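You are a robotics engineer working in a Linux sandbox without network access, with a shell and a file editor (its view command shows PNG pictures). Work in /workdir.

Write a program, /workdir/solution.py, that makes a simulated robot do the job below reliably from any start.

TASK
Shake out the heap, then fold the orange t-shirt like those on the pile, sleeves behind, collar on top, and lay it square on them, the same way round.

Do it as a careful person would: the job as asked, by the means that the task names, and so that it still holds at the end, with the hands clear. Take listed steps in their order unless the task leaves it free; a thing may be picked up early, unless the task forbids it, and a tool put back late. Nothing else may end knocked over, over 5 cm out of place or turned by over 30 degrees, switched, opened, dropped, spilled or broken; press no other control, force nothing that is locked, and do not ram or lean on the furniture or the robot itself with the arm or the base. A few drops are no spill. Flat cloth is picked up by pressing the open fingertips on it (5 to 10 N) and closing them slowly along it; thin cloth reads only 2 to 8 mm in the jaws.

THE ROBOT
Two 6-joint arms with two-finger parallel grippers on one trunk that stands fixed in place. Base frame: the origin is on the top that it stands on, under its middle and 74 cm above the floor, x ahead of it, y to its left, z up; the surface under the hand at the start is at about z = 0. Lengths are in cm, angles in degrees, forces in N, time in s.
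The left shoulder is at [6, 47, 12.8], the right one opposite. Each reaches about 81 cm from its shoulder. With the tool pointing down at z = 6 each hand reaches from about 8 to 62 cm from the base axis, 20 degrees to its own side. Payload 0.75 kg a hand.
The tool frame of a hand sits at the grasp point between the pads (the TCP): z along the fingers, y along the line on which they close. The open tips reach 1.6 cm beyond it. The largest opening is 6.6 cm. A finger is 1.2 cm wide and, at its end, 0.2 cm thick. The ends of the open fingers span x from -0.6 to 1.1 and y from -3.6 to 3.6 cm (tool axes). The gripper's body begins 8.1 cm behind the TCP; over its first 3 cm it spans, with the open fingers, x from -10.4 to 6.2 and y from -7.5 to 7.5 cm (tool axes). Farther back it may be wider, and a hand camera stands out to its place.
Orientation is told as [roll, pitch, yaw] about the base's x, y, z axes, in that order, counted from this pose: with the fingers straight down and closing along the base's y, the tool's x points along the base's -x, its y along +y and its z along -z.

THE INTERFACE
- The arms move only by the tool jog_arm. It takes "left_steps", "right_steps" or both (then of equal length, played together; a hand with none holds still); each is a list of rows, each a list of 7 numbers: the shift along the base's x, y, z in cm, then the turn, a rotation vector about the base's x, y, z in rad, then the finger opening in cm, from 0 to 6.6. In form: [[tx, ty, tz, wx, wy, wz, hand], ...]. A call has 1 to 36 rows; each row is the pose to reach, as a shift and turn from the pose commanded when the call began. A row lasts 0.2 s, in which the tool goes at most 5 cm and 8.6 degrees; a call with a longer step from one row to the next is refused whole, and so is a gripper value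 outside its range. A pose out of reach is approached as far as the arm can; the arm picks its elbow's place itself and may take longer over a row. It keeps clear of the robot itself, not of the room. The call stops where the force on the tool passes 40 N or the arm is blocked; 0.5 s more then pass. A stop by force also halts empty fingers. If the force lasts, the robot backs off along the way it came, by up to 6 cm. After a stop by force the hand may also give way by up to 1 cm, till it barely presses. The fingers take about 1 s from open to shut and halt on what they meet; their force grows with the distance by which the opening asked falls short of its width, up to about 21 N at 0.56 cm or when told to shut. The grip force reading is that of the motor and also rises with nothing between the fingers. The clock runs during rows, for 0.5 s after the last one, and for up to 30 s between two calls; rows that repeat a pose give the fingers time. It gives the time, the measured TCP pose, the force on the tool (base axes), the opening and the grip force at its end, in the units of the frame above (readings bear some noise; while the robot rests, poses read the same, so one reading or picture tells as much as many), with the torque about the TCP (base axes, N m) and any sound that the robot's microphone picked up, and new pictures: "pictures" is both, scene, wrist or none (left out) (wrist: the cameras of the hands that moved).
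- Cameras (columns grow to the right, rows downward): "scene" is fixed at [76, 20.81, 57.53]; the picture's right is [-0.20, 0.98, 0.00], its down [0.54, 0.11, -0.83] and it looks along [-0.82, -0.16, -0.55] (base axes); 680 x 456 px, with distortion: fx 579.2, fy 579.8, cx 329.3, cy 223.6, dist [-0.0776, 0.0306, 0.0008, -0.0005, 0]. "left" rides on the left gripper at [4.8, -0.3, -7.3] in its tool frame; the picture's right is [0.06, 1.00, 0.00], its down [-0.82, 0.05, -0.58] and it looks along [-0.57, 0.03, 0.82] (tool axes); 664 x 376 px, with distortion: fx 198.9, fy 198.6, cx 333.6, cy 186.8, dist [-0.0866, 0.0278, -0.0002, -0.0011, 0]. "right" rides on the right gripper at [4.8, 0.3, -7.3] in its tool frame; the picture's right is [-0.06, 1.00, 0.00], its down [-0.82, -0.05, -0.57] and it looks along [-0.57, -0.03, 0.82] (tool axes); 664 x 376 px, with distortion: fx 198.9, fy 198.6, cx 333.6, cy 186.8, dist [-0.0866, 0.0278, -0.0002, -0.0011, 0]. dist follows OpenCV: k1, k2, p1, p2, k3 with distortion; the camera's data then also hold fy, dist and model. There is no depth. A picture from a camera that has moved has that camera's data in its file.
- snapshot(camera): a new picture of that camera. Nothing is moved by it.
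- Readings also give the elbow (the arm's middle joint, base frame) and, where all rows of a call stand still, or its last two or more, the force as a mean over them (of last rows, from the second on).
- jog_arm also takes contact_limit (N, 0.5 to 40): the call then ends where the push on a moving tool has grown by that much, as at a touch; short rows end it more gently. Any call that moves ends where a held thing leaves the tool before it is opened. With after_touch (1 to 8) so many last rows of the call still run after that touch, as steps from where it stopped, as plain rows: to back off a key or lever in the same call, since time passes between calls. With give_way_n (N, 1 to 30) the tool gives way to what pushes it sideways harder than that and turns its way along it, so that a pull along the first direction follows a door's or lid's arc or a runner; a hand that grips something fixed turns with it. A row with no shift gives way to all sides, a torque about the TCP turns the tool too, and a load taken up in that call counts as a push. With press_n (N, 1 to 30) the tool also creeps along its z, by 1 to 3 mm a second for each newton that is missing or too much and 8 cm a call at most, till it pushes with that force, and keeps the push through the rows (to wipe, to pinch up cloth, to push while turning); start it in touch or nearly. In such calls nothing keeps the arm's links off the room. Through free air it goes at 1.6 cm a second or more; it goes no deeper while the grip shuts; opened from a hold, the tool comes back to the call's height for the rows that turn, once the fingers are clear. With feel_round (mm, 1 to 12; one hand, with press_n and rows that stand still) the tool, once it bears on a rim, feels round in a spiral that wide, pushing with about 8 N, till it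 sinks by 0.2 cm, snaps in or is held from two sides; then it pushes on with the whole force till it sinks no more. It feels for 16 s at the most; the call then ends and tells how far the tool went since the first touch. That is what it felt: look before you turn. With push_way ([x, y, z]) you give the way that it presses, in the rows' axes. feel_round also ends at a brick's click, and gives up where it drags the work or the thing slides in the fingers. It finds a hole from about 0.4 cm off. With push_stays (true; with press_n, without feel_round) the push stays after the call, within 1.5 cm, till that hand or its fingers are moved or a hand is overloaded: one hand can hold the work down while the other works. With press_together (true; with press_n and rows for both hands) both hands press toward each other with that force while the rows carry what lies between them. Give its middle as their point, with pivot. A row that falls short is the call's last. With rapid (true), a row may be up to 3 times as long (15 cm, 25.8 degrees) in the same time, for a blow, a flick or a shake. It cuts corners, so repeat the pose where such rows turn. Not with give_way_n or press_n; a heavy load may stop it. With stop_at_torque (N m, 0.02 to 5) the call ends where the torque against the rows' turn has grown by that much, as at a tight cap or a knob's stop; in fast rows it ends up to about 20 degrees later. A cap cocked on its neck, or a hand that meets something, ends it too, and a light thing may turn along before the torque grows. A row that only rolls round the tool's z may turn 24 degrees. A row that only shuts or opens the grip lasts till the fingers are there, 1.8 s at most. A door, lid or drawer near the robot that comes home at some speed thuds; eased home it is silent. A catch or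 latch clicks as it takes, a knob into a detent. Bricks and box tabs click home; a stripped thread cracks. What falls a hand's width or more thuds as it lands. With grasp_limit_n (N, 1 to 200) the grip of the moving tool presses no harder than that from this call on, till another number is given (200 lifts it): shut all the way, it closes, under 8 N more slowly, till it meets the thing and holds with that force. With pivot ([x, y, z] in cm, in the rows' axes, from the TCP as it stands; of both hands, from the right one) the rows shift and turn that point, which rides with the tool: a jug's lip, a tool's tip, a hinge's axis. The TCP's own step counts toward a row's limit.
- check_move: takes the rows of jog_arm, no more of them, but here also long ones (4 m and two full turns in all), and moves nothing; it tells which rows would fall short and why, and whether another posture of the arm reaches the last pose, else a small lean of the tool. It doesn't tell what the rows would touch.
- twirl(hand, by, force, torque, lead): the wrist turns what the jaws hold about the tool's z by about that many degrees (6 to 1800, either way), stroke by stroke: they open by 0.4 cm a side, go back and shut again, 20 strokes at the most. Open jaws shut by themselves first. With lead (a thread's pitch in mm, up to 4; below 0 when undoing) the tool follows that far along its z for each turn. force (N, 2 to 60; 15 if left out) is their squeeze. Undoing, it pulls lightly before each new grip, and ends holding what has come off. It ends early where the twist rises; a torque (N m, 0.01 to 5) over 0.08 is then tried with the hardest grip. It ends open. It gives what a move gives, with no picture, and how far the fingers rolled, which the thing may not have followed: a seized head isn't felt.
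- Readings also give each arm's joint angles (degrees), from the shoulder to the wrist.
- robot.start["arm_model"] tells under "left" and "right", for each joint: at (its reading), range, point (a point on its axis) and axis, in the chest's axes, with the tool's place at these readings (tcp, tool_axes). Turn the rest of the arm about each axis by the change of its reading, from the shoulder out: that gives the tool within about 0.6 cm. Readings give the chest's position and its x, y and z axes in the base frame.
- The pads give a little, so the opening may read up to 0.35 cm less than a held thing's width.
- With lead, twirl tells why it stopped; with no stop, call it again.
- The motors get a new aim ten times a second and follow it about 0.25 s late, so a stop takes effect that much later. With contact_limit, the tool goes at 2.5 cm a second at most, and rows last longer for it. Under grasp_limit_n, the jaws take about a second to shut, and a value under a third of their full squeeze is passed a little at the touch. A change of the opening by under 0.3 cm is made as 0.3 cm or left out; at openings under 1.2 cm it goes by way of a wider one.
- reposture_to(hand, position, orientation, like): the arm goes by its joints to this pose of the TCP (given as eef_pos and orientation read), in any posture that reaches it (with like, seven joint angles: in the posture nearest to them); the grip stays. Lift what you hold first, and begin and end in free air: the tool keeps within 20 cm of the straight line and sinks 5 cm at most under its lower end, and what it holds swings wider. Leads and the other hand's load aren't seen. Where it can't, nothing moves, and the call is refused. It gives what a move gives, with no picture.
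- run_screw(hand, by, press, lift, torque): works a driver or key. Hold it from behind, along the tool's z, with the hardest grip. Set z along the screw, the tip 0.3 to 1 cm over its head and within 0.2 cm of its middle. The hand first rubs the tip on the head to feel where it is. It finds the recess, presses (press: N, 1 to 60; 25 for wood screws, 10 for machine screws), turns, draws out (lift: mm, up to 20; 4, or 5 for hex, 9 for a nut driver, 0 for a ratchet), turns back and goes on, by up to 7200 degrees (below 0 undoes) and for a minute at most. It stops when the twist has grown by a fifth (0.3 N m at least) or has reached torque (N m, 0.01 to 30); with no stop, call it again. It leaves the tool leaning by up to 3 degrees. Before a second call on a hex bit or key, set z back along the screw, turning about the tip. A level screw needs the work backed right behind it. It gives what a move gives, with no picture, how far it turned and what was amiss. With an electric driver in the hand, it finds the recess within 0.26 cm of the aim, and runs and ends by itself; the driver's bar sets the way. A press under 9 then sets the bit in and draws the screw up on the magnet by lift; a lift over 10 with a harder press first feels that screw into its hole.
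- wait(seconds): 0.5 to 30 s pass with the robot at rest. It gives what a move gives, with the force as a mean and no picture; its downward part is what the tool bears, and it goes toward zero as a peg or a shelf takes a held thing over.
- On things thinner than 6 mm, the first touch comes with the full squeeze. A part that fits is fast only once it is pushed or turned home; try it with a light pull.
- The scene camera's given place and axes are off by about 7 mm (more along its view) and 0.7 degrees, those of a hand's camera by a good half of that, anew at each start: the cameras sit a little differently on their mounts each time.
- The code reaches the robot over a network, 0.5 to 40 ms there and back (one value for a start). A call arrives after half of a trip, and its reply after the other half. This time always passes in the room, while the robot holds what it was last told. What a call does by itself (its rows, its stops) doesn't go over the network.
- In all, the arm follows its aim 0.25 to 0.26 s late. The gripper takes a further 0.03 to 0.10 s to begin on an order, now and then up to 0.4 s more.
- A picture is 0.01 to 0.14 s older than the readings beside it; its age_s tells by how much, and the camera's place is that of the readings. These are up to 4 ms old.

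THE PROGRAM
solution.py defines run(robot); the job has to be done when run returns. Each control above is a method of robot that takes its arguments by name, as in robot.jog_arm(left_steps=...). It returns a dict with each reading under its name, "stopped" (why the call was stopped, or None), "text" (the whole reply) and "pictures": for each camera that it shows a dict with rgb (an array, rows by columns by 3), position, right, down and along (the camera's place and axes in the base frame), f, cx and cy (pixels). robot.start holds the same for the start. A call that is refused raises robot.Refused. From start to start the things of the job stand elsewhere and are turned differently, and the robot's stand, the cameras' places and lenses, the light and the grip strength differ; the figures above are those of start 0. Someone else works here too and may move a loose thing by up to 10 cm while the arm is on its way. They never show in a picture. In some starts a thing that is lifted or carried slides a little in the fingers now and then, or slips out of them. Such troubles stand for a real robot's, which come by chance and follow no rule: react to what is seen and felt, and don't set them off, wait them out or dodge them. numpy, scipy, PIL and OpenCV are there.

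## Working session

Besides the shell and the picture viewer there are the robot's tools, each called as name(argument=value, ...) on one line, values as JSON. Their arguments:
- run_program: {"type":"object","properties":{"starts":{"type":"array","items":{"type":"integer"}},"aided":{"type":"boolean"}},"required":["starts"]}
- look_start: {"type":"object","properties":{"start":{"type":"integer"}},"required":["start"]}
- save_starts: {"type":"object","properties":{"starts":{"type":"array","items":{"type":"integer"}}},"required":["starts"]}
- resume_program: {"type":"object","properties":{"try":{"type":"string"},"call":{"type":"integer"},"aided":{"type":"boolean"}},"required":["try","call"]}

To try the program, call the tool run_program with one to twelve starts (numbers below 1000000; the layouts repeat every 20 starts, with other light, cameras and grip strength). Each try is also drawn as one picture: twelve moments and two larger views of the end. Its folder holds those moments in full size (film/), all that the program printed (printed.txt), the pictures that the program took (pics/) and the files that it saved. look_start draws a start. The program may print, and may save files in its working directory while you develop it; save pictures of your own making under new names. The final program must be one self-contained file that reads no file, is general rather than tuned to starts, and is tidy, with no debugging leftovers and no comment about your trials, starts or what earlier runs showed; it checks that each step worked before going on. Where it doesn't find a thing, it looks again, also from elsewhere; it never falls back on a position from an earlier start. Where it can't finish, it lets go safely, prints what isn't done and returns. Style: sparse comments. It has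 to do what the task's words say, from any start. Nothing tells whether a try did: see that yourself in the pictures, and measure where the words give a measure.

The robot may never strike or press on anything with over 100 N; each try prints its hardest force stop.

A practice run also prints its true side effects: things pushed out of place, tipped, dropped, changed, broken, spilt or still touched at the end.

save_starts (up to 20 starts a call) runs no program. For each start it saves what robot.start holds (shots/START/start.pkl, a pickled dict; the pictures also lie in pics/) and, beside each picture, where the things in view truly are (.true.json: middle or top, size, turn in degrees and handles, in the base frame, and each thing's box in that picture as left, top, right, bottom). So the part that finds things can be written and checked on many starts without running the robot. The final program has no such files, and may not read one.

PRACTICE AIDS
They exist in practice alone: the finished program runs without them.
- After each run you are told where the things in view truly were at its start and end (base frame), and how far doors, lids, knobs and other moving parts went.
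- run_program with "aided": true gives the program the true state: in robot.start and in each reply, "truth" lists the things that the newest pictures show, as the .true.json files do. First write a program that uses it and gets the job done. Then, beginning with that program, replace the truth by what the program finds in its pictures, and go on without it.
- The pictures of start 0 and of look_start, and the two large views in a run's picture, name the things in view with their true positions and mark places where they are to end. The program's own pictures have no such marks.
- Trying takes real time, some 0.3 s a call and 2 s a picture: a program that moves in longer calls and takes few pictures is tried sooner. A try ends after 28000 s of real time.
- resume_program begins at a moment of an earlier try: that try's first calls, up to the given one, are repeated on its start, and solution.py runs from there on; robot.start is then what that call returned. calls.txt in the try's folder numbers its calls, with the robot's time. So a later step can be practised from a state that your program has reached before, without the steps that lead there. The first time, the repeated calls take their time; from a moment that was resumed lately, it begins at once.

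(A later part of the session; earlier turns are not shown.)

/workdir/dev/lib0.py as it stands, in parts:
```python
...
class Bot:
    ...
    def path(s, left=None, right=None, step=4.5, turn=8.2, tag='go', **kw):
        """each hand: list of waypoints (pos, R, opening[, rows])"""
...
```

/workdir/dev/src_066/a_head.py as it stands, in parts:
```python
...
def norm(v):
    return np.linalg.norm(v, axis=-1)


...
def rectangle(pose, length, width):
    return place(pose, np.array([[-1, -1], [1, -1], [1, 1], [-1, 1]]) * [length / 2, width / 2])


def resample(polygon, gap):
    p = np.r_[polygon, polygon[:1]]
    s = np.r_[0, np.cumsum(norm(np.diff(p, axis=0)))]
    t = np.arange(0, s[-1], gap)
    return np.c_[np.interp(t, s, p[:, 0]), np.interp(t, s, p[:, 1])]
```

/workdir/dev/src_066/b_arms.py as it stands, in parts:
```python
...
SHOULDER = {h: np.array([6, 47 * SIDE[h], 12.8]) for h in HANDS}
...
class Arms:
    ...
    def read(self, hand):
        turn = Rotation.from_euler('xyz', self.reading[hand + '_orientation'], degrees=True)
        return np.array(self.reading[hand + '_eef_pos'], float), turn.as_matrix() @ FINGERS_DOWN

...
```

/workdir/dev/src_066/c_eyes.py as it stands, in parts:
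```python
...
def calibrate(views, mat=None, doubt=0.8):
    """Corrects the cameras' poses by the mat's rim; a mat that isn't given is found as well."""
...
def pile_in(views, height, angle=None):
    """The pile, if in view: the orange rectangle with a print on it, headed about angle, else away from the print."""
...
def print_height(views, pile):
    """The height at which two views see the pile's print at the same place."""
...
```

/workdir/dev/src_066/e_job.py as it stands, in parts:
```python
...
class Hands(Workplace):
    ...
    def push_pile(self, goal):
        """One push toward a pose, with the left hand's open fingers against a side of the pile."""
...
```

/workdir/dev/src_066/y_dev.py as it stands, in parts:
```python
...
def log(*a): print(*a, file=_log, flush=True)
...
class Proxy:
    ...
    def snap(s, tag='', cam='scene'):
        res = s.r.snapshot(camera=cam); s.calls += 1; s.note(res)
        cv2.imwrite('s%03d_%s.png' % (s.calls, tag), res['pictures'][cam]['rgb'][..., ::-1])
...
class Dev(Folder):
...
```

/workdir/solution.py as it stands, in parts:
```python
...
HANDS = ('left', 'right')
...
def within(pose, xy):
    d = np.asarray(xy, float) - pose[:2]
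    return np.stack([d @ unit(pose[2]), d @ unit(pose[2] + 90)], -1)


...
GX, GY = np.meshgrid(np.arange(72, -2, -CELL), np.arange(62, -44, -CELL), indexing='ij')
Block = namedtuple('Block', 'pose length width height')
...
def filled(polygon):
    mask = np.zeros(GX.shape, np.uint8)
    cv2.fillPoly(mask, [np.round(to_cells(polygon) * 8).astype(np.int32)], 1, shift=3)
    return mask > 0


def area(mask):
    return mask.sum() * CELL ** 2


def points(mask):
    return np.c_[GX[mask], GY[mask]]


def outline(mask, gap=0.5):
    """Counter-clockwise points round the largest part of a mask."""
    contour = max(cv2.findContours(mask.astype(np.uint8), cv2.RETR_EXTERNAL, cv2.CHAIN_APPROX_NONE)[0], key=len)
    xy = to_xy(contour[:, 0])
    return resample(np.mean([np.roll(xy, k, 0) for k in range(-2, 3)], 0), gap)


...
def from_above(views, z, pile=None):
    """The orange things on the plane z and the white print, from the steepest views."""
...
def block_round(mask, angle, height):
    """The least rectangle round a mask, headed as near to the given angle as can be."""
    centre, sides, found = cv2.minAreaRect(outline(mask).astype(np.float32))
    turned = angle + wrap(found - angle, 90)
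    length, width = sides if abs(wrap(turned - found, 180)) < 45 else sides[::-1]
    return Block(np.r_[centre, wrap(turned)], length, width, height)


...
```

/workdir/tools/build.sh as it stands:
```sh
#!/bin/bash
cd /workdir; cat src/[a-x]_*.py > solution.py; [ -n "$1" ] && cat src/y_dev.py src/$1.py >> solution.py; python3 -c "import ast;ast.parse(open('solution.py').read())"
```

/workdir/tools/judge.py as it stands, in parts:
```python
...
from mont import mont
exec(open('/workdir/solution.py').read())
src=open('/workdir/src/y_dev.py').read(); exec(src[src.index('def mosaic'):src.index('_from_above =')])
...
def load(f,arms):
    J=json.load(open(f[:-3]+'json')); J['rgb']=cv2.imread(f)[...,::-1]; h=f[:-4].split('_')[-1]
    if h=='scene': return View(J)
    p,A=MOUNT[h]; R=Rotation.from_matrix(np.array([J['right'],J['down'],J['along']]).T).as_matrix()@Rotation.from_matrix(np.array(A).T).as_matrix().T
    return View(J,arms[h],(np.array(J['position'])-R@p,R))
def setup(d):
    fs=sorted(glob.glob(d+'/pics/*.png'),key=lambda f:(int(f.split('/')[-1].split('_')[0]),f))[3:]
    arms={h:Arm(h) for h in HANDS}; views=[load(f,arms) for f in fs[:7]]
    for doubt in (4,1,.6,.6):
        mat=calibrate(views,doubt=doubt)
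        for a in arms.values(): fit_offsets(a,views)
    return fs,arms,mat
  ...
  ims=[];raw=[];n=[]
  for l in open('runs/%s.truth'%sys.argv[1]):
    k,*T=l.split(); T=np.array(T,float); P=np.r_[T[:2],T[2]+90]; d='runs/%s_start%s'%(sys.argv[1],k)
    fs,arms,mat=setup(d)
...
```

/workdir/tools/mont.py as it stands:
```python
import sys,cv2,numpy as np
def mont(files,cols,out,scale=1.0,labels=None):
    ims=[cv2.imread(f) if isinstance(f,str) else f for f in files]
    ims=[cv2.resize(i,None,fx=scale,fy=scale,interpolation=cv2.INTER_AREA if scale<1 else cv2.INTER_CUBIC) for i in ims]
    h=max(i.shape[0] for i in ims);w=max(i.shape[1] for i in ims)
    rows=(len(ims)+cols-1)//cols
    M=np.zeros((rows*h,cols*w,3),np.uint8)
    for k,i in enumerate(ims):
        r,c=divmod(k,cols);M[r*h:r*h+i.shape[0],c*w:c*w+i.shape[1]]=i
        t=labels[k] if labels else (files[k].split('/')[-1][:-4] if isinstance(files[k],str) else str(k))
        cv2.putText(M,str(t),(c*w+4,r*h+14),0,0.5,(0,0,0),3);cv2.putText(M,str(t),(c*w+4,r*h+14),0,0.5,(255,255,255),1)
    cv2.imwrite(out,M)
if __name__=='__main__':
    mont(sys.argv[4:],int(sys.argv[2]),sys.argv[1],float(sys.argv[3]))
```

View /workdir/v/b.png

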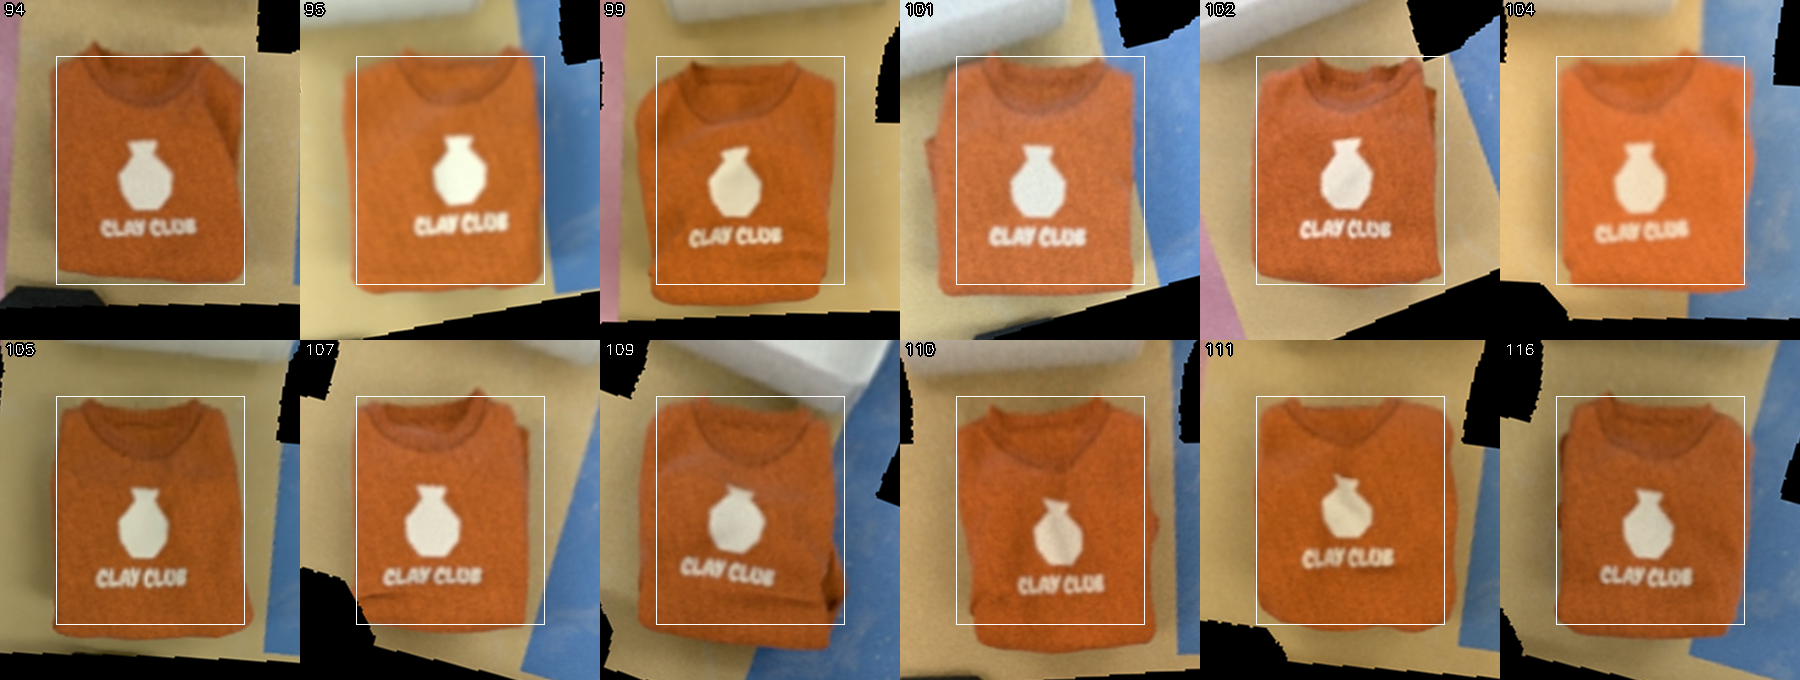

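View /workdir/runs/066_start107/film.png

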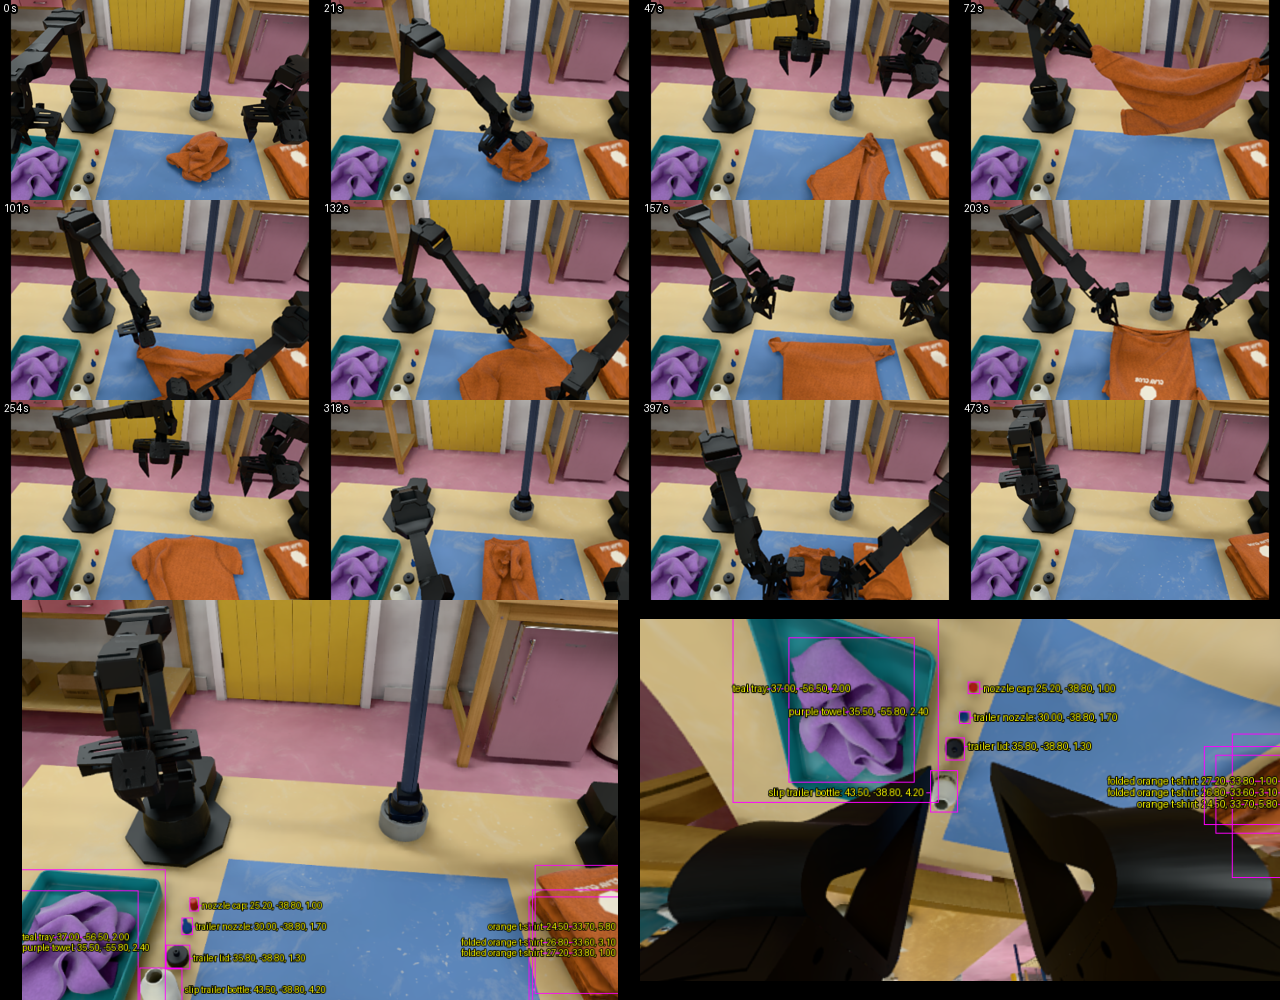

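View /workdir/runs/066_start109/film.png

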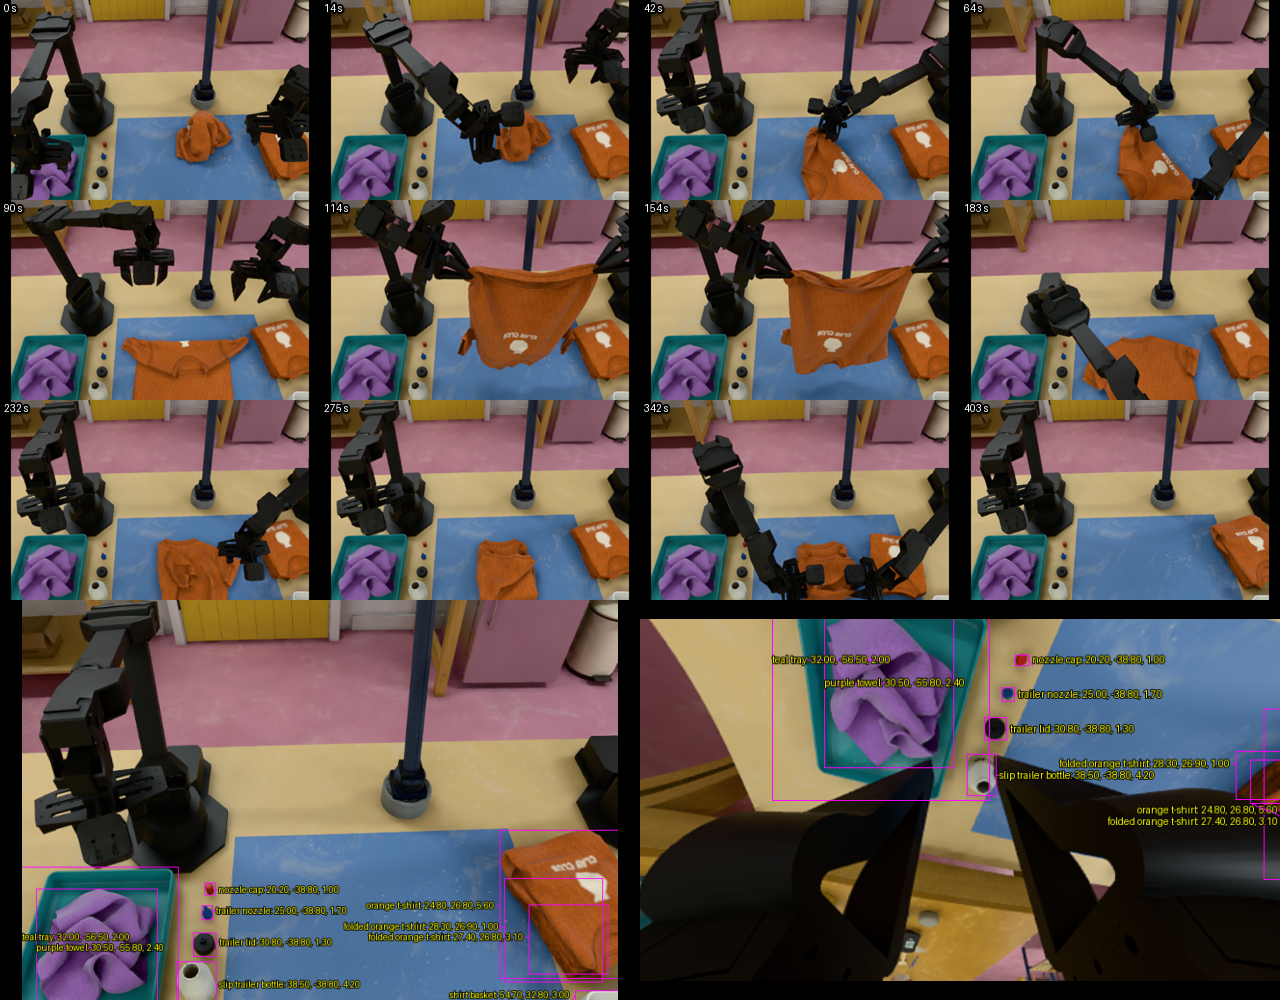

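```bash
cd /workdir && awk '{printf "%s:%s ", $1,$2} END{print ""}' runs/066_start109/calls.txt | cut -c1-900; ls runs/066_start109/pics | grep png | tr '\n' ' ' | cut -c1-900; echo; cat > /tmp/p107.py <<'EOF'
import sys; sys.argv=['x']
exec(open('/workdir/tools/judge.py').read().split("if __name__")[0])
foot=SHOULDER['left'][:2]
for run,k in (('066',107),('066',110),('066',101),('066',109)):
    d='runs/%s_start%d'%(run,k); fs,arms,mat=setup(d)
    a=[load(fs[7],arms)]; calibrate(a,mat); b=[load(fs[8],arms)]; calibrate(b,mat)
    p=pile_in(a,4.0); p=pile_in(a,print_height(a+b,p)); print(k,'home',p.pose,np.array(p[1:]),'mat',mat)
    last=max(i for i,f in enumerate(fs) if f.endswith('right.png'))
    for f in fs[last+1:]:
        v=[load(f,arms)]; calibrate(v,mat)
        for h in (p.height,p.height+2):
            s=pile_in(v,h,0)
            print('  ',f[-12:],'h%.1f'%h,s and (s.pose,np.array(s[1:3]),'gap %.1f'%norm(resample(rectangle(*s[:3]),.5)-foot).min()),end='')
        print()
EOF
python3 /tmp/p107.py | sed 's/array//g'
```

```text
1:0.0 2:2.4 3:4.4 4:7.4 5:11.2 6:12.2 7:13.9 8:16.9 9:19.1 10:22.2 11:23.1 12:28.7 13:29.7 14:34.0 15:36.9 16:42.5 17:45.0 18:49.1 19:51.1 20:57.8 21:58.8 22:64.1 23:65.5 24:67.0 25:71.2 26:73.4 27:74.2 28:76.5 29:83.7 30:86.2 31:89.6 32:91.6 33:95.6 34:97.1 35:107.7 36:108.7 37:109.6 38:112.2 39:114.5 40:115.2 41:117.7 42:125.5 43:128.1 44:131.3 45:133.3 46:137.6 47:138.6 48:144.0 49:144.9 50:146.2 51:148.5 52:150.7 53:151.4 54:154.0 55:160.2 56:162.7 57:165.7 58:167.7 59:171.2 60:172.3 61:176.7 62:178.1 63:180.7 64:183.2 65:185.9 66:187.9 67:190.7 68:191.6 69:195.8 70:196.7 71:199.3 72:201.8 73:204.2 74:206.3 75:208.9 76:209.8 77:218.9 78:219.8 79:222.4 80:224.9 81:226.8 82:228.8 83:232.2 84:233.2 85:237.3 86:238.7 87:241.3 88:244.0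 89:245.8 90:248.0 91:252.5 92:253.4 93:258.3 94:259.9 95:263.0 96:265.6 97:268.7 98:270.7 99:273.1 100:275.2 101:278.6 102:279.4 103:280.3 104:283.0 105:28
000_left.png 000_right.png 000_scene.png 001_scene.png 002_left.png 002_right.png 003_left.png 003_right.png 004_left.png 004_right.png 006_left.png 007_left.png 008_left.png 010_left.png 010_right.png 011_left.png 011_right.png 024_left.png 024_right.png 026_left.png 026_right.png 043_left.png 043_right.png 045_left.png 045_right.png 061_left.png 061_right.png 062_left.png 062_right.png 078_left.png 078_right.png 079_left.png 079_right.png 088_left.png 088_right.png 089_left.png 089_right.png 097_left.png 097_right.png 098_left.png 098_right.png 107_left.png 107_right.png 108_left.png 108_right.png 116_left.png 116_right.png 118_left.png 118_right.png 126_left.png 126_right.png 127_left.png 127_right.png 129_left.png 134_left.png 139_left.png 143_left.png 148_left.png 153_left.png 171_left.png 177_left.png 178_left.png 183_left.png 187_left.png 

107 home [26.3 34.3 17.3] [22.3 18.4  3.9] mat [37.1 -7.5 -0.6 48.3 55.5]
   169_left.png h3.9 (([26.3, 34.3, 17.3]), ([22.3, 18.2]), 'gap 10.3')   169_left.png h5.9 (([25.7, 34.4, 16.7]), ([21.1, 17.3]), 'gap 10.3')
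   174_left.png h3.9 (([28.3, 23.5,  3.7]), ([21.9, 17.9]), 'gap 18.8')   174_left.png h5.9 (([27.8, 23.6,  2.3]), ([20.8, 17.1]), 'gap 18.9')
   179_left.png h3.9 (([29.1, 18.2,  1.8]), ([21.9, 17.8]), 'gap 23.6')   179_left.png h5.9 (([28.5, 18.2,  0.8]), ([20.8, 17. ]), 'gap 23.8')
   183_left.png h3.9 (([29. , 11.4, -5. ]), ([21.6, 18.2]), 'gap 28.9')   183_left.png h5.9 (([28.4, 11.5, -5.5]), ([20.5, 17.3]), 'gap 29.2')
   200_left.png h3.9 (([29.6, 11.8, -4.5]), ([24.5, 18.4]), 'gap 28.0')   200_left.png h5.9 (([29. , 11.7, -3.9]), ([23.2, 17.5]), 'gap 28.4')
   202_left.png h3.9 (([29.6, 11.7, -4.6]), ([24.5, 18.5]), 'gap 27.9')   202_left.png h5.9 (([29. , 11.8, -4.4]), ([23.3, 17.4]), 'gap 28.3')
   206_left.png h3.9 (([28.9, 23.7, 11.2]), ([25.3, 18.4]), 'gap 18.8')   206_left.png h5.9 (([28.3, 23.7, 11.3]), ([24.1, 17.5]), 'gap 19.3')
   210_left.png h3.9 (([26.8, 34.4, 17.2]), ([25.3, 18.8]), 'gap 9.6')   210_left.png h5.9 (([26.3, 34.4, 17.4]), ([24. , 17.9]), 'gap 10.0')
   219_left.png h3.9 (([26.9, 34.5, 16. ]), ([25.3, 18.4]), 'gap 9.5')   219_left.png h5.9 (([26.3, 34.5, 16.4]), ([24. , 17.5]), 'gap 9.8')
   226_left.png h3.9 (([26.8, 34.5, 16.6]), ([25.2, 18.5]), 'gap 9.5')   226_left.png h5.9 (([26.3, 34.5, 16.2]), ([24. , 17.6]), 'gap 9.7')
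   233_left.png h3.9 (([27. , 34.4, 16. ]), ([25.4, 18.5]), 'gap 9.6')   233_left.png h5.9 (([26.3, 34.5, 16.1]), ([24.1, 17.5]), 'gap 9.8')
110 home [33.8 35.1  7.1] [22.4 18.5  3.6] mat [42.2 -7.7  0.1 47.9 54.9]
   135_left.png h3.6 (([34. , 35. ,  8.1]), ([22.3, 18.3]), 'gap 16.3')   135_left.png h5.6 (([33.4, 35. ,  8.3]), ([21.2, 17.4]), 'gap 16.5')
   140_left.png h3.6 (([33.8, 24.2, -1.3]), ([21.9, 17.9]), 'gap 22.0')   140_left.png h5.6 (([33.3, 24.1, -0.8]), ([20.9, 16.9]), 'gap 22.3')
   144_left.png h3.6 (([31.8, 12.6, -8.2]), ([21.2, 17.8]), 'gap 29.4')   144_left.png h5.6 (([31.1, 12.6, -8.8]), ([20.2, 17. ]), 'gap 29.6')
   162_left.png h3.6 (([30.9, 11.4, -5.1]), ([25.7, 20.6]), 'gap 27.6')   162_left.png h5.6 (([30.3, 11.4, -5.2]), ([24.4, 19.6]), 'gap 28.0')
   169_left.png h3.6 (([30.9, 11.7, -2.5]), ([26., 21.]), 'gap 27.2')   169_left.png h5.6 (([30.3, 11.8, -2.3]), ([24.7, 20. ]), 'gap 27.7')
   170_left.png h3.6 (([31. , 11.7, -2.7]), ([26., 21.]), 'gap 27.2')   170_left.png h5.6 (([30.3, 11.8, -2.2]), ([24.8, 19.9]), 'gap 27.7')
   175_left.png h3.6 (([31.7, 21.7, 11.3]), ([26.2, 20.8]), 'gap 20.8')   175_left.png h5.6 (([31.2, 21.8, 11.1]), ([24.8, 19.8]), 'gap 21.0')
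   179_left.png h3.6 (([32. , 33. ,  4.6]), ([26.5, 20.7]), 'gap 13.0')   179_left.png h5.6 (([31.4, 33. ,  4.7]), ([25.3, 19.8]), 'gap 13.1')
101 home [ 29.2  40.9 -14.8] [22.7 19.3  3.3] mat [37.2  2.8 -0.5 48.5 55.9]
   136_left.png h3.3 (([ 29.1,  41. , -14.5]), ([22.8, 18.8]), 'gap 12.4')   136_left.png h5.3 (([ 28.5,  41. , -14. ]), ([21.7, 17.8]), 'gap 12.4')
   141_left.png h3.3 (([29.6, 30.7,  3.8]), ([23. , 18.1]), 'gap 14.2')   141_left.png h5.3 (([29. , 30.6,  3.4]), ([21.8, 17.2]), 'gap 14.5')
   145_left.png h3.3 (([30.2, 25.8,  4.6]), ([22.9, 18.3]), 'gap 17.8')   145_left.png h5.3 (([29.6, 25.8,  3.8]), ([21.7, 17.5]), 'gap 18.1')
   150_left.png h3.3 (([30.4, 19.1, -8. ]), ([22.3, 18. ]), 'gap 22.8')   150_left.png h5.3 (([29.8, 18.9, -7.2]), ([21.2, 17.2]), 'gap 23.3')
   168_left.png h3.3 (([31.5, 19.8, -7.4]), ([24.7, 21.8]), 'gap 20.9')   168_left.png h5.3 (([30.9, 19.8, -7.4]), ([23.5, 20.8]), 'gap 21.3')
   169_left.png h3.3 (([31.5, 19.7, -6.8]), ([24.7, 21.8]), 'gap 20.9')   169_left.png h5.3 (([30.9, 19.8, -7.4]), ([23.4, 20.8]), 'gap 21.3')
   174_left.png h3.3 (([30.4, 31.4,  1.2]), ([25.6, 21.8]), 'gap 12.5')   174_left.png h5.3 (([29.8, 31.4,  1.1]), ([24.3, 20.8]), 'gap 12.7')
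   178_left.png h3.3 (([ 31.4,  42.4, -13.3]), ([25.5, 21.7]), 'gap 13.0')   178_left.png h5.3 (([ 30.7,  42.4, -13.3]), ([24.2, 20.6]), 'gap 13.0')
109 home [24.4 27.1 12.4] [21.8 17.8  3.7] mat [31.4 -7.4 -0.1 48.2 55.4]
   129_left.png h3.7 (([24.2, 26.9, 12.8]), ([22.3, 18.2]), 'gap 14.8')   129_left.png h5.7 (([23.7, 26.8, 12.7]), ([21.2, 17.3]), 'gap 15.1')
   134_left.png h3.7 (([24.2, 26.9, 12.6]), ([22.3, 18.1]), 'gap 14.8')   134_left.png h5.7 (([23.6, 26.9, 12.5]), ([21.3, 17.2]), 'gap 15.0')
   139_left.png h3.7 (([27.8, 21. , 23.5]), ([22.1, 17.9]), 'gap 23.6')   139_left.png h5.7 (([27.3, 20.9, 24.4]), ([21.1, 16.9]), 'gap 24.1')
   143_left.png h3.7 (([30.6, 13.8,  5.5]), ([21.5, 18.2]), 'gap 28.4')   143_left.png h5.7 (([30. , 13.7,  5.5]), ([20.4, 17.3]), 'gap 28.8')
   148_left.png h3.7 (([30.6, 24.3, -2.2]), ([21.6, 18. ]), 'gap 19.6')   148_left.png h5.7 (([30.1, 24.2, -1.8]), ([20.6, 17.1]), 'gap 19.9')
   153_left.png h3.7 (([ 29.8,  13.8, -12.6]), ([21.3, 18. ]), 'gap 27.0')   153_left.png h5.7 (([ 29.2,  13.7, -12. ]), ([20.2, 17.1]), 'gap 27.5')
   171_left.png h3.7 (([ 29.8,  13.4, -15.8]), ([25.4, 21.8]), 'gap 24.5')   171_left.png h5.7 (([ 29.2,  13.5, -15.1]), ([24.4, 20.6]), 'gap 24.9')
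   177_left.png h3.7 (([ 29.8,  14. , -11.2]), ([26. , 21.9]), 'gap 23.9')   177_left.png h5.7 (([ 29.2,  13.9, -11.1]), ([24.8, 20.9]), 'gap 24.3')
   178_left.png h3.7 (([ 29.8,  14. , -11.5]), ([25.9, 21.8]), 'gap 23.9')   178_left.png h5.7 (([ 29.2,  14. , -11.4]), ([24.7, 20.8]), 'gap 24.4')
   183_left.png h3.7 (([29. , 19.4,  2.6]), ([25.5, 22.3]), 'gap 19.8')   183_left.png h5.7 (([28.3, 19.5,  5.6]), ([24.9, 20.7]), 'gap 20.5')
   187_left.png h3.7 (([26.6, 27.2, 20.4]), ([26.4, 21.7]), 'gap 14.9')   187_left.png h5.7 (([26. , 27.2, 20.6]), ([25.1, 20.5]), 'gap 15.3')
```

View /workdir/runs/066_start109/film/03_64s.png

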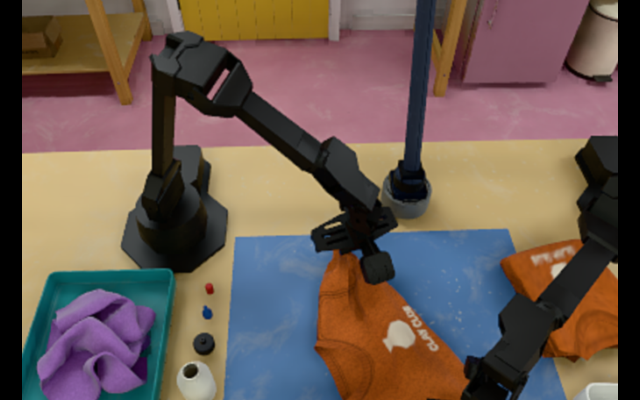

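```bash
cd /workdir && cat > /tmp/len.py <<'EOF'
import sys; sys.argv=['x']
exec(open('/workdir/tools/judge.py').read().split("if __name__")[0].replace('/workdir/solution.py','/workdir/dev/solution_066.py'))
import pickle
out={}
for run in ('063','066'):
  for l in open('runs/%s.truth'%run):
    k,*T=l.split(); T=np.array(T,float); P=np.r_[T[:2],T[2]+90]; d='runs/%s_start%s'%(run,k)
    fs,arms,mat=setup(d)
    a=[load(fs[7],arms)]; calibrate(a,mat); p=pile_in(a,3.8)
    R=[i for i,f in enumerate(fs) if f.endswith('right.png')]; S=[]
    for j in range(len(R)-1,2,-2):
        v=[load(fs[i],arms) for i in (R[j-1]-1,R[j-1],R[j]-1,R[j])]; calibrate(v,mat)
        m=from_above(v,1.5,p)[0]; m=min(m,key=lambda t:points(t)[:,1].mean()); b=block_round(m,0,0); S.append(b)
        if max(b[1:3])>35: b=block_round(from_above(v,1.0,p)[0][0],0,0); S[-1]=b; break
    v=[load(fs[-1],arms)]; calibrate(v,mat); m=max(from_above(v,5.7)[0],key=lambda t:area(t&filled(rectangle(P,22,18)))); b=block_round(m,P[2],0); q=within(P,outline(m,.25))
    near=-q[:,0].min()-11.45; neck=within(P,T[3:5])[0]
    print(run,k.rjust(4),'near-hem' if len(S)>3 else 'far-hem ','strip %.1f'%S[-1].length,'packet first %.1f last %.1f'%(S[-2].length,S[0].length),'pile %.1f'%p.length,'final %.1f neck %.1f near %.1f own %.1f'%(b.length,neck,near,neck+11.45+near),flush=True)
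EOF
(python3 /tmp/len.py > /tmp/len.txt 2>&1 &) ; sleep 5
cat > /tmp/s109.py <<'EOF'
import sys; sys.argv=['x']
exec(open('/workdir/tools/judge.py').read().split("if __name__")[0].replace('/workdir/solution.py','/workdir/dev/solution_066.py'))
fs,arms,mat=setup('runs/066_start109'); print(mat.round(2).tolist(),[arms[h].offsets.round(2).tolist() for h in HANDS])
p=Block(np.array([24.4,27.1,12.4]),21.8,17.8,3.7)
v=[load('runs/066_start109/pics/%s_%s.png'%(n,h),arms) for n in (126,127) for h in HANDS]; calibrate(v,mat); print(GY[from_above(v,1.5,p)[0][0]].max())
EOF
python3 /tmp/s109.py; sed -n '96,125p' runs/066_start109/calls.txt | awk '{printf "%s:%s ", $1,$2} END{print ""}'
```

```text
[31.44, -7.39, -0.1, 48.25, 55.38] [[-0.43, -0.49, 0.29, 2.41, 1.85, 4.26], [-0.83, -0.19, -0.3, 1.53, 1.7, 2.4]]
-0.8000000000008924
96:265.6 97:268.7 98:270.7 99:273.1 100:275.2 101:278.6 102:279.4 103:280.3 104:283.0 105:286.4 106:289.5 107:291.1 108:293.4 109:296.5 110:299.6 111:301.2 112:304.0 113:307.6 114:310.8 115:312.3 116:315.4 117:319.1 118:322.6 119:324.2 120:327.3 121:331.0 122:331.9 123:340.6 124:342.1 125:344.6 
```

```bash
cd /workdir && cat > src/z5.py <<'EOF'
def run(robot):
    job = Dev(robot); job.mat = np.array([31.44, -7.39, -0.1, 48.25, 55.38]); job.lane = job.mat[1] - 3.5
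    job.arms.arm['left'].offsets, job.arms.arm['right'].offsets = np.array([[-0.43, -0.49, 0.29, 2.41, 1.85, 4.26], [-0.83, -0.19, -0.3, 1.53, 1.7, 2.4]])
    job.pile = Block(np.array([24.2, 26.9, 12.8]), 21.8, 17.8, 3.7)
    move = job.arms.move
    def spy(ways, *a, **k):
        try: return move(ways, *a, **k)
        finally:
            r = job.arms.reading; log('   joints', r['left_joint angles'], r['left_elbow'], [w.position for w in ways.get('left', [])]); job.px.snap('p'); job.px.snap('w', 'left')
    job.arms.move = spy
    angle = -7; room = rectangle(np.array([0, 0, angle]), *job.pile[1:3])[:, 1].max() + 3.2
    job.push_pile(np.array([29.5 - 0.17 * angle, -0.8 + room, angle]))
EOF
tools/build.sh z5
```

```text
(no output)
```

resume_program(try="066_start109", call=99)

```text
start 109: the program ran to its end; ended at 284 s after 13 calls; force stops 0; side effects: club pile was pushed out of place; picture: runs/067_start109/film.png
truly, at the start (base frame, cm): orange t-shirt middle [18.5, -3.0, 3.2], its own corners (two of the hem, then the upper outer ends) [[25.5, -2.8, 0.2], [19.4, -2.9, 0.2], [15.5, 6.6, 0.1], [24.2, -11.0, 0.5]], the middle of its top edge [10.1, -3.2, 0.3], 19% lying open; slip trailer bottle middle [38.5, -38.8, 4.2], turned -90.0 degrees; purple towel middle [30.5, -55.8, 2.4], its own corners [[22.3, -57.4, 0.7], [32.9, -48.2, 0.8], [44.0, -58.1, 0.7], [24.3, -66.0, 1.0]], 30% lying open; trailer lid middle [30.8, -38.8, 1.3], turned -90.0 degrees; teal tray middle [32.0, -56.5, 2.0], turned 0.0 degrees; trailer nozzle middle [25.0, -38.8, 1.7], turned -90.0 degrees; folded orange t-shirt middle [25.5, 26.5, 3.1], turned -78.0 degrees; folded orange t-shirt middle [25.7, 26.3, 1.0], turned -80.0 degrees; nozzle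 cap middle [20.2, -38.8, 1.0], turned -90.0 degrees; shirt basket middle [54.0, 32.7, 3.0], turned -95.0 degrees; clay pat middle [76.0, -47.5, 13.4], turned -79.0 degrees; clay pat middle [76.0, -40.0, 13.4], turned -79.0 degrees; clay pat middle [76.0, -55.0, 13.4], turned -81.0 degrees; round sponge middle [77.0, -66.0, 13.4]
truly, at the end (base frame, cm): orange t-shirt middle [32.8, -10.1, 1.6], its own corners (two of the hem, then the upper outer ends) [[29.2, -7.4, 5.9], [24.4, -16.9, 1.9], [32.6, -10.1, 0.9], [28.1, -9.0, 2.4]], the middle of its top edge [19.7, -11.2, 0.2], 29% lying open; purple towel middle [30.5, -55.8, 2.4], its own corners [[22.3, -57.4, 0.7], [32.9, -48.2, 0.8], [44.0, -58.1, 0.7], [24.3, -66.0, 1.0]], 30% lying open; slip trailer bottle middle [38.5, -38.8, 4.2], turned -90.0 degrees; trailer lid middle [30.8, -38.8, 1.3], turned -90.0 degrees; trailer nozzle middle [25.0, -38.8, 1.7], turned -90.0 degrees; teal tray middle [32.0, -56.5, 2.0], turned 0.0 degrees; nozzle cap middle [20.2, -38.8, 1.0], turned -90.0 degrees; folded orange t-shirt middle [28.6, 20.3, 3.1], turned -67.0 degrees; folded orange t-shirt middle [28.3, 20.4, 1.0], turned -69.0 degrees
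```

```bash
cd /workdir; cat /tmp/len.txt; cut -c1-300 runs/067_start109/log.txt; ls runs/067_start109
```

```text
063   83 far-hem  strip 41.9 packet first 23.0 last 22.7 pile 22.1 final 23.1 neck 11.6 near 0.1 own 23.1
063   85 far-hem  strip 43.6 packet first 24.0 last 24.1 pile 22.4 final 24.8 neck 11.7 near 1.1 own 24.3
063   87 near-hem strip 43.0 packet first 21.0 last 22.0 pile 22.0 final 22.4 neck 10.2 near -0.3 own 21.3
063   91 near-hem strip 42.7 packet first 22.6 last 23.6 pile 22.4 final 24.5 neck 11.9 near 1.0 own 24.4
063   92 near-hem strip 41.9 packet first 21.7 last 22.6 pile 22.0 final 23.7 neck 12.1 near 0.2 own 23.8
063   93 far-hem  strip 42.9 packet first 23.5 last 23.2 pile 22.3 final 24.2 neck 10.9 near 1.2 own 23.6
063   96 far-hem  strip 41.3 packet first 23.7 last 23.7 pile 22.1 final 24.6 neck 11.1 near 1.3 own 23.9
063   97 far-hem  strip 41.0 packet first 23.6 last 23.6 pile 22.0 final 23.9 neck 12.1 near 1.3 own 24.9
063   98 near-hem strip 42.6 packet first 21.7 last 22.3 pile 22.4 final 23.4 neck 11.9 near -0.2 own 23.1
063  100 far-hem  strip 44.0 packet first 23.5 last 23.3 pile 22.6 final 24.3 neck 10.9 near 1.9 own 24.3
063  106 far-hem  strip 42.4 packet first 22.6 last 22.5 pile 22.3 final 23.2 neck 11.8 near -0.4 own 22.8
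063  108 far-hem  strip 42.5 packet first 23.1 last 23.1 pile 22.2 final 23.5 neck 10.5 near 0.3 own 22.3
066   94 near-hem strip 42.6 packet first 21.5 last 21.9 pile 22.2 final 24.0 neck 11.4 near -0.1 own 22.7
066   95 far-hem  strip 40.2 packet first 24.3 last 24.5 pile 22.4 final 24.2 neck 11.9 near 0.8 own 24.2
066   99 near-hem strip 40.0 packet first 23.2 last 24.2 pile 22.5 final 24.2 neck 11.4 near 2.1 own 24.9
066  101 far-hem  strip 43.1 packet first 23.1 last 23.2 pile 22.4 final 24.0 neck 10.8 near 1.1 own 23.3
066  102 far-hem  strip 43.3 packet first 22.5 last 22.4 pile 22.5 final 23.1 neck 9.9 near 0.3 own 21.7
066  104 far-hem  strip 42.2 packet first 23.4 last 23.7 pile 22.0 final 24.0 neck 11.2 near 0.6 own 23.3
066  105 far-hem  strip 41.9 packet first 24.2 last 24.2 pile 22.3 final 24.1 neck 10.9 near 1.5 own 23.8
066  107 far-hem  strip 42.7 packet first 22.8 last 22.9 pile 22.3 final 24.2 neck 10.6 near 0.8 own 22.8
066  109 far-hem  strip 42.8 packet first 24.1 last 24.1 pile 21.8 final 25.1 neck 11.0 near 2.3 own 24.8
066  110 far-hem  strip 42.3 packet first 24.5 last 24.4 pile 22.3 final 25.2 neck 10.4 near 2.8 own 24.6
066  111 far-hem  strip 41.9 packet first 24.3 last 24.0 pile 22.0 final 23.4 neck 11.9 near 0.7 own 24.1
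066  116 near-hem strip 40.3 packet first 22.8 last 23.1 pile 22.0 final 24.3 neck 11.2 near 1.4 own 24.1
#1 [spy] t=276.2 r=3 n=13 l [18.4 37.9  7.6] [ -2 -13 -71] F[ 1 -2  8] w6.55 | r [ 28.2 -47.2  27.8] [-1  0 23] F[4 1 3] w6.61
      > left hand out of reach, approached as far as the arm can: row 13 (row 13: the arm would meet the robot's body; short by 3.2 cm and 0.0 degrees)
   joints [21.8, -39.8, 0.0, 154.7, 13.0, 58.9, -55.4] [-7.61, 52.39, 39.7] [array([17.5, 39.1, 16. ]), array([17.5, 39.1,  3. ])]
#4 [spy] t=277.7 r=7 n=13 l [18.4 36.4  4.9] [ -3 -12 -70] F[1 0 7] w6.57
      > left hand out of reach, approached as far as the arm can: row 4 (row 4: the arm would meet the robot's body; short by 1.2 cm and 0.0 degrees)
#5 [spy] t=280.2 r=11 n=10 l [20.1 27.1  2.4] [ -2 -10 -58] F[-2  5  2] w6.55
   joints [52.3, -11.4, 0.0, 146.5, 5.0, 35.6, -10.1] [5.99, 47.1, 43.41] [array([18.3, 35.7,  2.9]), array([20.3, 27.3,  2.9])]
#8 [spy] t=281.8 r=15 n=5 l [19.  28.8 17.8] [ -3 -10 -60] F[ 1  0 -4] w6.57
   joints [50.6, -31.2, 0.0, 129.0, 4.5, 73.4, -10.3] [-0.62, 55.11, 41.59] [array([18.7, 30.2,  2.4]), array([18.7, 30.2, 18. ])]
#11 [spy] t=284.3 r=20 n=9 l [21.2 18.9 36.9] [-3  0  3] F[-3  5 -5] w6.57
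   joints [60.6, -3.3, 0.0, 66.1, 1.8, 114.3, 64.6] [8.11, 43.3, 43.09] [array([21., 20., 37.])]
PILE [27.6 20.5 23.2] [21.8 17.8  3.7] true None
calls.txt
film
film.png
log.txt
pics
printed.txt
q013.png
s002_p.png
s003_w.png
s006_p.png
s007_w.png
s009_p.png
s010_w.png
s012_p.png
s013_w.png
solution.py
```

```bash
cd /workdir && python3 - <<'EOF'
import sys,cv2; sys.path[:0]=['tools']
from mont import mont
d='runs/067_start109/'
mont([cv2.imread(d+f) for f in ('s002_p.png','s003_w.png')],2,'v/a.png',1,['scene','left'])
EOF
grep -h -B1 "meet the robot" runs/0[3-6]*/log.txt | grep "^#" | awk '{print $2}' | sort | uniq -c; grep -l "meet the robot" runs/0[3-6]*/log.txt | tr '\n' ' '; echo; grep -h -B1 -i "force on the tool\|stopped" runs/0[3-6]*/log.txt | cut -c1-200 | tail -30
```

```text
      1 [draw_down]
     93 [push_pile]
      2 [spy]
runs/036_start3/log.txt runs/036_start4/log.txt runs/036_start9/log.txt runs/051_start68/log.txt runs/062_start89/log.txt runs/065_start87/log.txt runs/067_start109/log.txt 
--
#35 [pinch] t=96.9 r=531 n=9 l [ 41.  -15.2   1.8] [  1 -49 -80] F[ 1 -2  4] w0.73 | r [ 19.1 -23.4   1.9] [ 1  2 14] F[-1 -1  3] w0.94
      > stopped in row 7 (left hand): the held thing left the tool; the commanded pose is now the measured one
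--
#115 [pinch] t=328.9 r=2008 n=9 l [55.1  7.8  1.8] [  0 -30 -91] F[0 0 2] w0.97 | r [ 54.3 -16.9   1.9] [ 2 -2 88] F[3 2 5] w0.73
      > stopped in row 7 (left hand): the held thing left the tool; the commanded pose is now the measured one
--
#34 [pinch] t=101.3 r=580 n=9 l [19.6 20.4  1.6] [  0   2 -91] F[0 2 2] w0.84 | r [ 18.9 -21.1   1.5] [ 0  0 92] F[-1  0  4] w0.86
      > stopped in row 7 (right hand): the held thing left the tool; the commanded pose is now the measured one
--
#35 [pinch] t=99.1 r=545 n=9 l [47.3 12.6  1.9] [ -2  -1 -88] F[ 5 -3  4] w0.92 | r [ 47.1 -14.3   1.8] [-1  1 89] F[2 3 4] w0.99
      > stopped in row 7 (right hand): the held thing left the tool; the commanded pose is now the measured one
--
#78 [pinch] t=216.4 r=1189 n=9 r [ 30.3 -16.8   2. ] [ 0 -2  0] F[1 1 4] w0.82
      > stopped in row 7 (right hand): the held thing left the tool; the commanded pose is now the measured one
--
#22 [pinch] t=58.3 r=291 n=9 l [14.4  9.8  2. ] [  0  17 -19] F[ 0 -2  1] w1.72 | r [50.3 -7.3  1.5] [  1  22 155] F[ 0 -2  2] w1.84
      > stopped in row 6 (left hand): the held thing left the tool; the commanded pose is now the measured one
--
#36 [pinch] t=95.7 r=533 n=9 l [ 42.7 -13.2   2.4] [-10 -50 -73] F[-3  4  2] w2.56 | r [ 17.8 -24.6   1.7] [ 0  2 22] F[ 0 -1  0] w2.72
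      > stopped in row 5 (right hand): the held thing left the tool; the commanded pose is now the measured one
--
#146 [pinch] t=394.2 r=2117 n=9 l [38.5 -5.3  2.1] [  0 -29 -91] F[ 3 -4  3] w1.98 | r [ 38.7 -18.2   2. ] [ -1 -28  96] F[ 0 -1  4] w1.98
      > stopped in row 6 (right hand): the held thing left the tool; the commanded pose is now the measured one
--
#122 [pinch] t=329.2 r=1715 n=9 l [39.5 -3.   2.4] [ -1 -24 -91] F[-2  2  4] w1.97 | r [ 38.7 -19.3   2.1] [ -2 -24  96] F[-2 -1  3] w1.9
      > stopped in row 6 (left hand): the held thing left the tool; the commanded pose is now the measured one
--
#187 [pinch] t=488.1 r=2545 n=9 l [16.7  2.8  1.6] [  3  26 -37] F[-2  1  0] w2.13 | r [ 48.  -22.1   2.1] [  1   1 146] F[0 0 3] w0.78
      > stopped in row 7 (right hand): the held thing left the tool; the commanded pose is now the measured one
```

View /workdir/v/a.png

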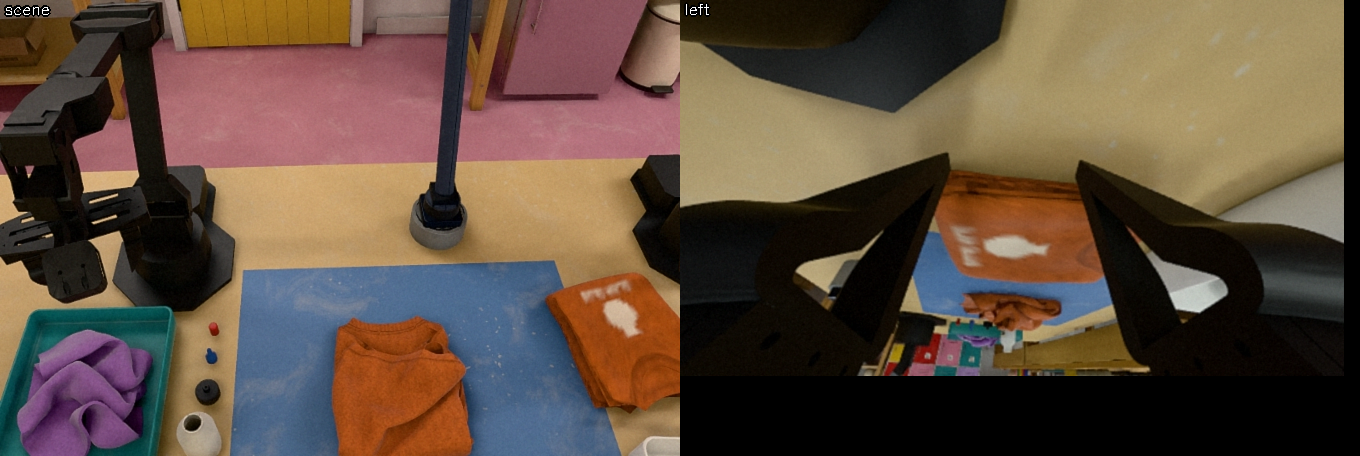

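```bash
cd /workdir && python3 - <<'EOF'
import glob,re,numpy as np
rows=[]
for f in sorted(glob.glob('runs/0[3-6]*/log.txt')):
    L=open(f).read().split('\n')
    for i,l in enumerate(L):
        if '[push_pile]' in l or '[spy]' in l:
            m=re.search(r'l \[([^\]]*)\] \[([^\]]*)\] F\[([^\]]*)\]',l)
            if not m: continue
            p,o,F=(np.array(g.split(),float) for g in m.groups()); d=np.hypot(p[0]-6,p[1]-47)
            if d<20.5 and p[2]<9: rows.append((round(d,1),p.tolist(),o.tolist(),F.tolist(),'SHORT' if 'meet the' in L[i+1] else 'ok',f[5:-8]))
seen=set()
for r in sorted(rows):
    key=(r[0],r[4],r[5])
    if key not in seen: seen.add(key); print(*r)
EOF
```

```text
15.1 [18.3, 38.2, 8.3] [-1.0, -12.0, -71.0] [1.0, -1.0, 8.0] SHORT 062_start89
15.4 [18.4, 37.9, 7.6] [-2.0, -13.0, -71.0] [1.0, -2.0, 8.0] SHORT 067_start109
15.9 [21.9, 47.0, 6.9] [-2.0, -12.0, -68.0] [0.0, 0.0, 3.0] SHORT 065_start87
16.1 [22.1, 46.5, 6.3] [-2.0, -12.0, -68.0] [0.0, 1.0, 2.0] SHORT 065_start87
16.3 [18.4, 36.4, 4.9] [-3.0, -12.0, -70.0] [1.0, 0.0, 7.0] SHORT 067_start109
17.0 [21.5, 40.1, 6.0] [-1.0, -12.0, -71.0] [0.0, -1.0, 4.0] SHORT 036_start9
17.7 [23.7, 47.2, 3.5] [-2.0, -12.0, -74.0] [1.0, 1.0, 2.0] ok 038_start47
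17.9 [23.9, 47.3, 3.4] [-1.0, -12.0, -75.0] [1.0, -1.0, 2.0] ok 036_start7
18.3 [18.6, 33.7, 4.2] [-8.0, 4.0, 134.0] [0.0, -1.0, 2.0] ok 036_start8
18.7 [23.9, 41.7, 4.1] [-1.0, -12.0, -85.0] [0.0, -1.0, 4.0] ok 036_start9
18.8 [5.0, 28.2, 3.8] [-17.0, 8.0, -31.0] [0.0, -1.0, 2.0] ok 036_start3
18.8 [24.8, 47.4, 3.3] [-1.0, -11.0, -75.0] [1.0, 1.0, 3.0] ok 051_start67
18.9 [16.1, 31.0, 3.9] [-1.0, -10.0, -4.0] [1.0, 1.0, 2.0] ok 034_start5
19.0 [7.3, 28.0, 3.7] [-11.0, 4.0, -32.0] [-1.0, 0.0, 3.0] ok 036_start3
19.0 [17.2, 31.6, 4.2] [-6.0, 4.0, 132.0] [0.0, -1.0, 2.0] ok 036_start8
19.7 [18.3, 31.6, 2.7] [-1.0, 9.0, -114.0] [2.0, -5.0, 0.0] ok 034_start5
19.8 [8.7, 27.4, 2.1] [-8.0, 3.0, -28.0] [0.0, -2.0, 0.0] ok 036_start3
20.4 [26.4, 46.0, 2.6] [0.0, -9.0, -87.0] [4.0, 3.0, 2.0] ok 034_start5
```

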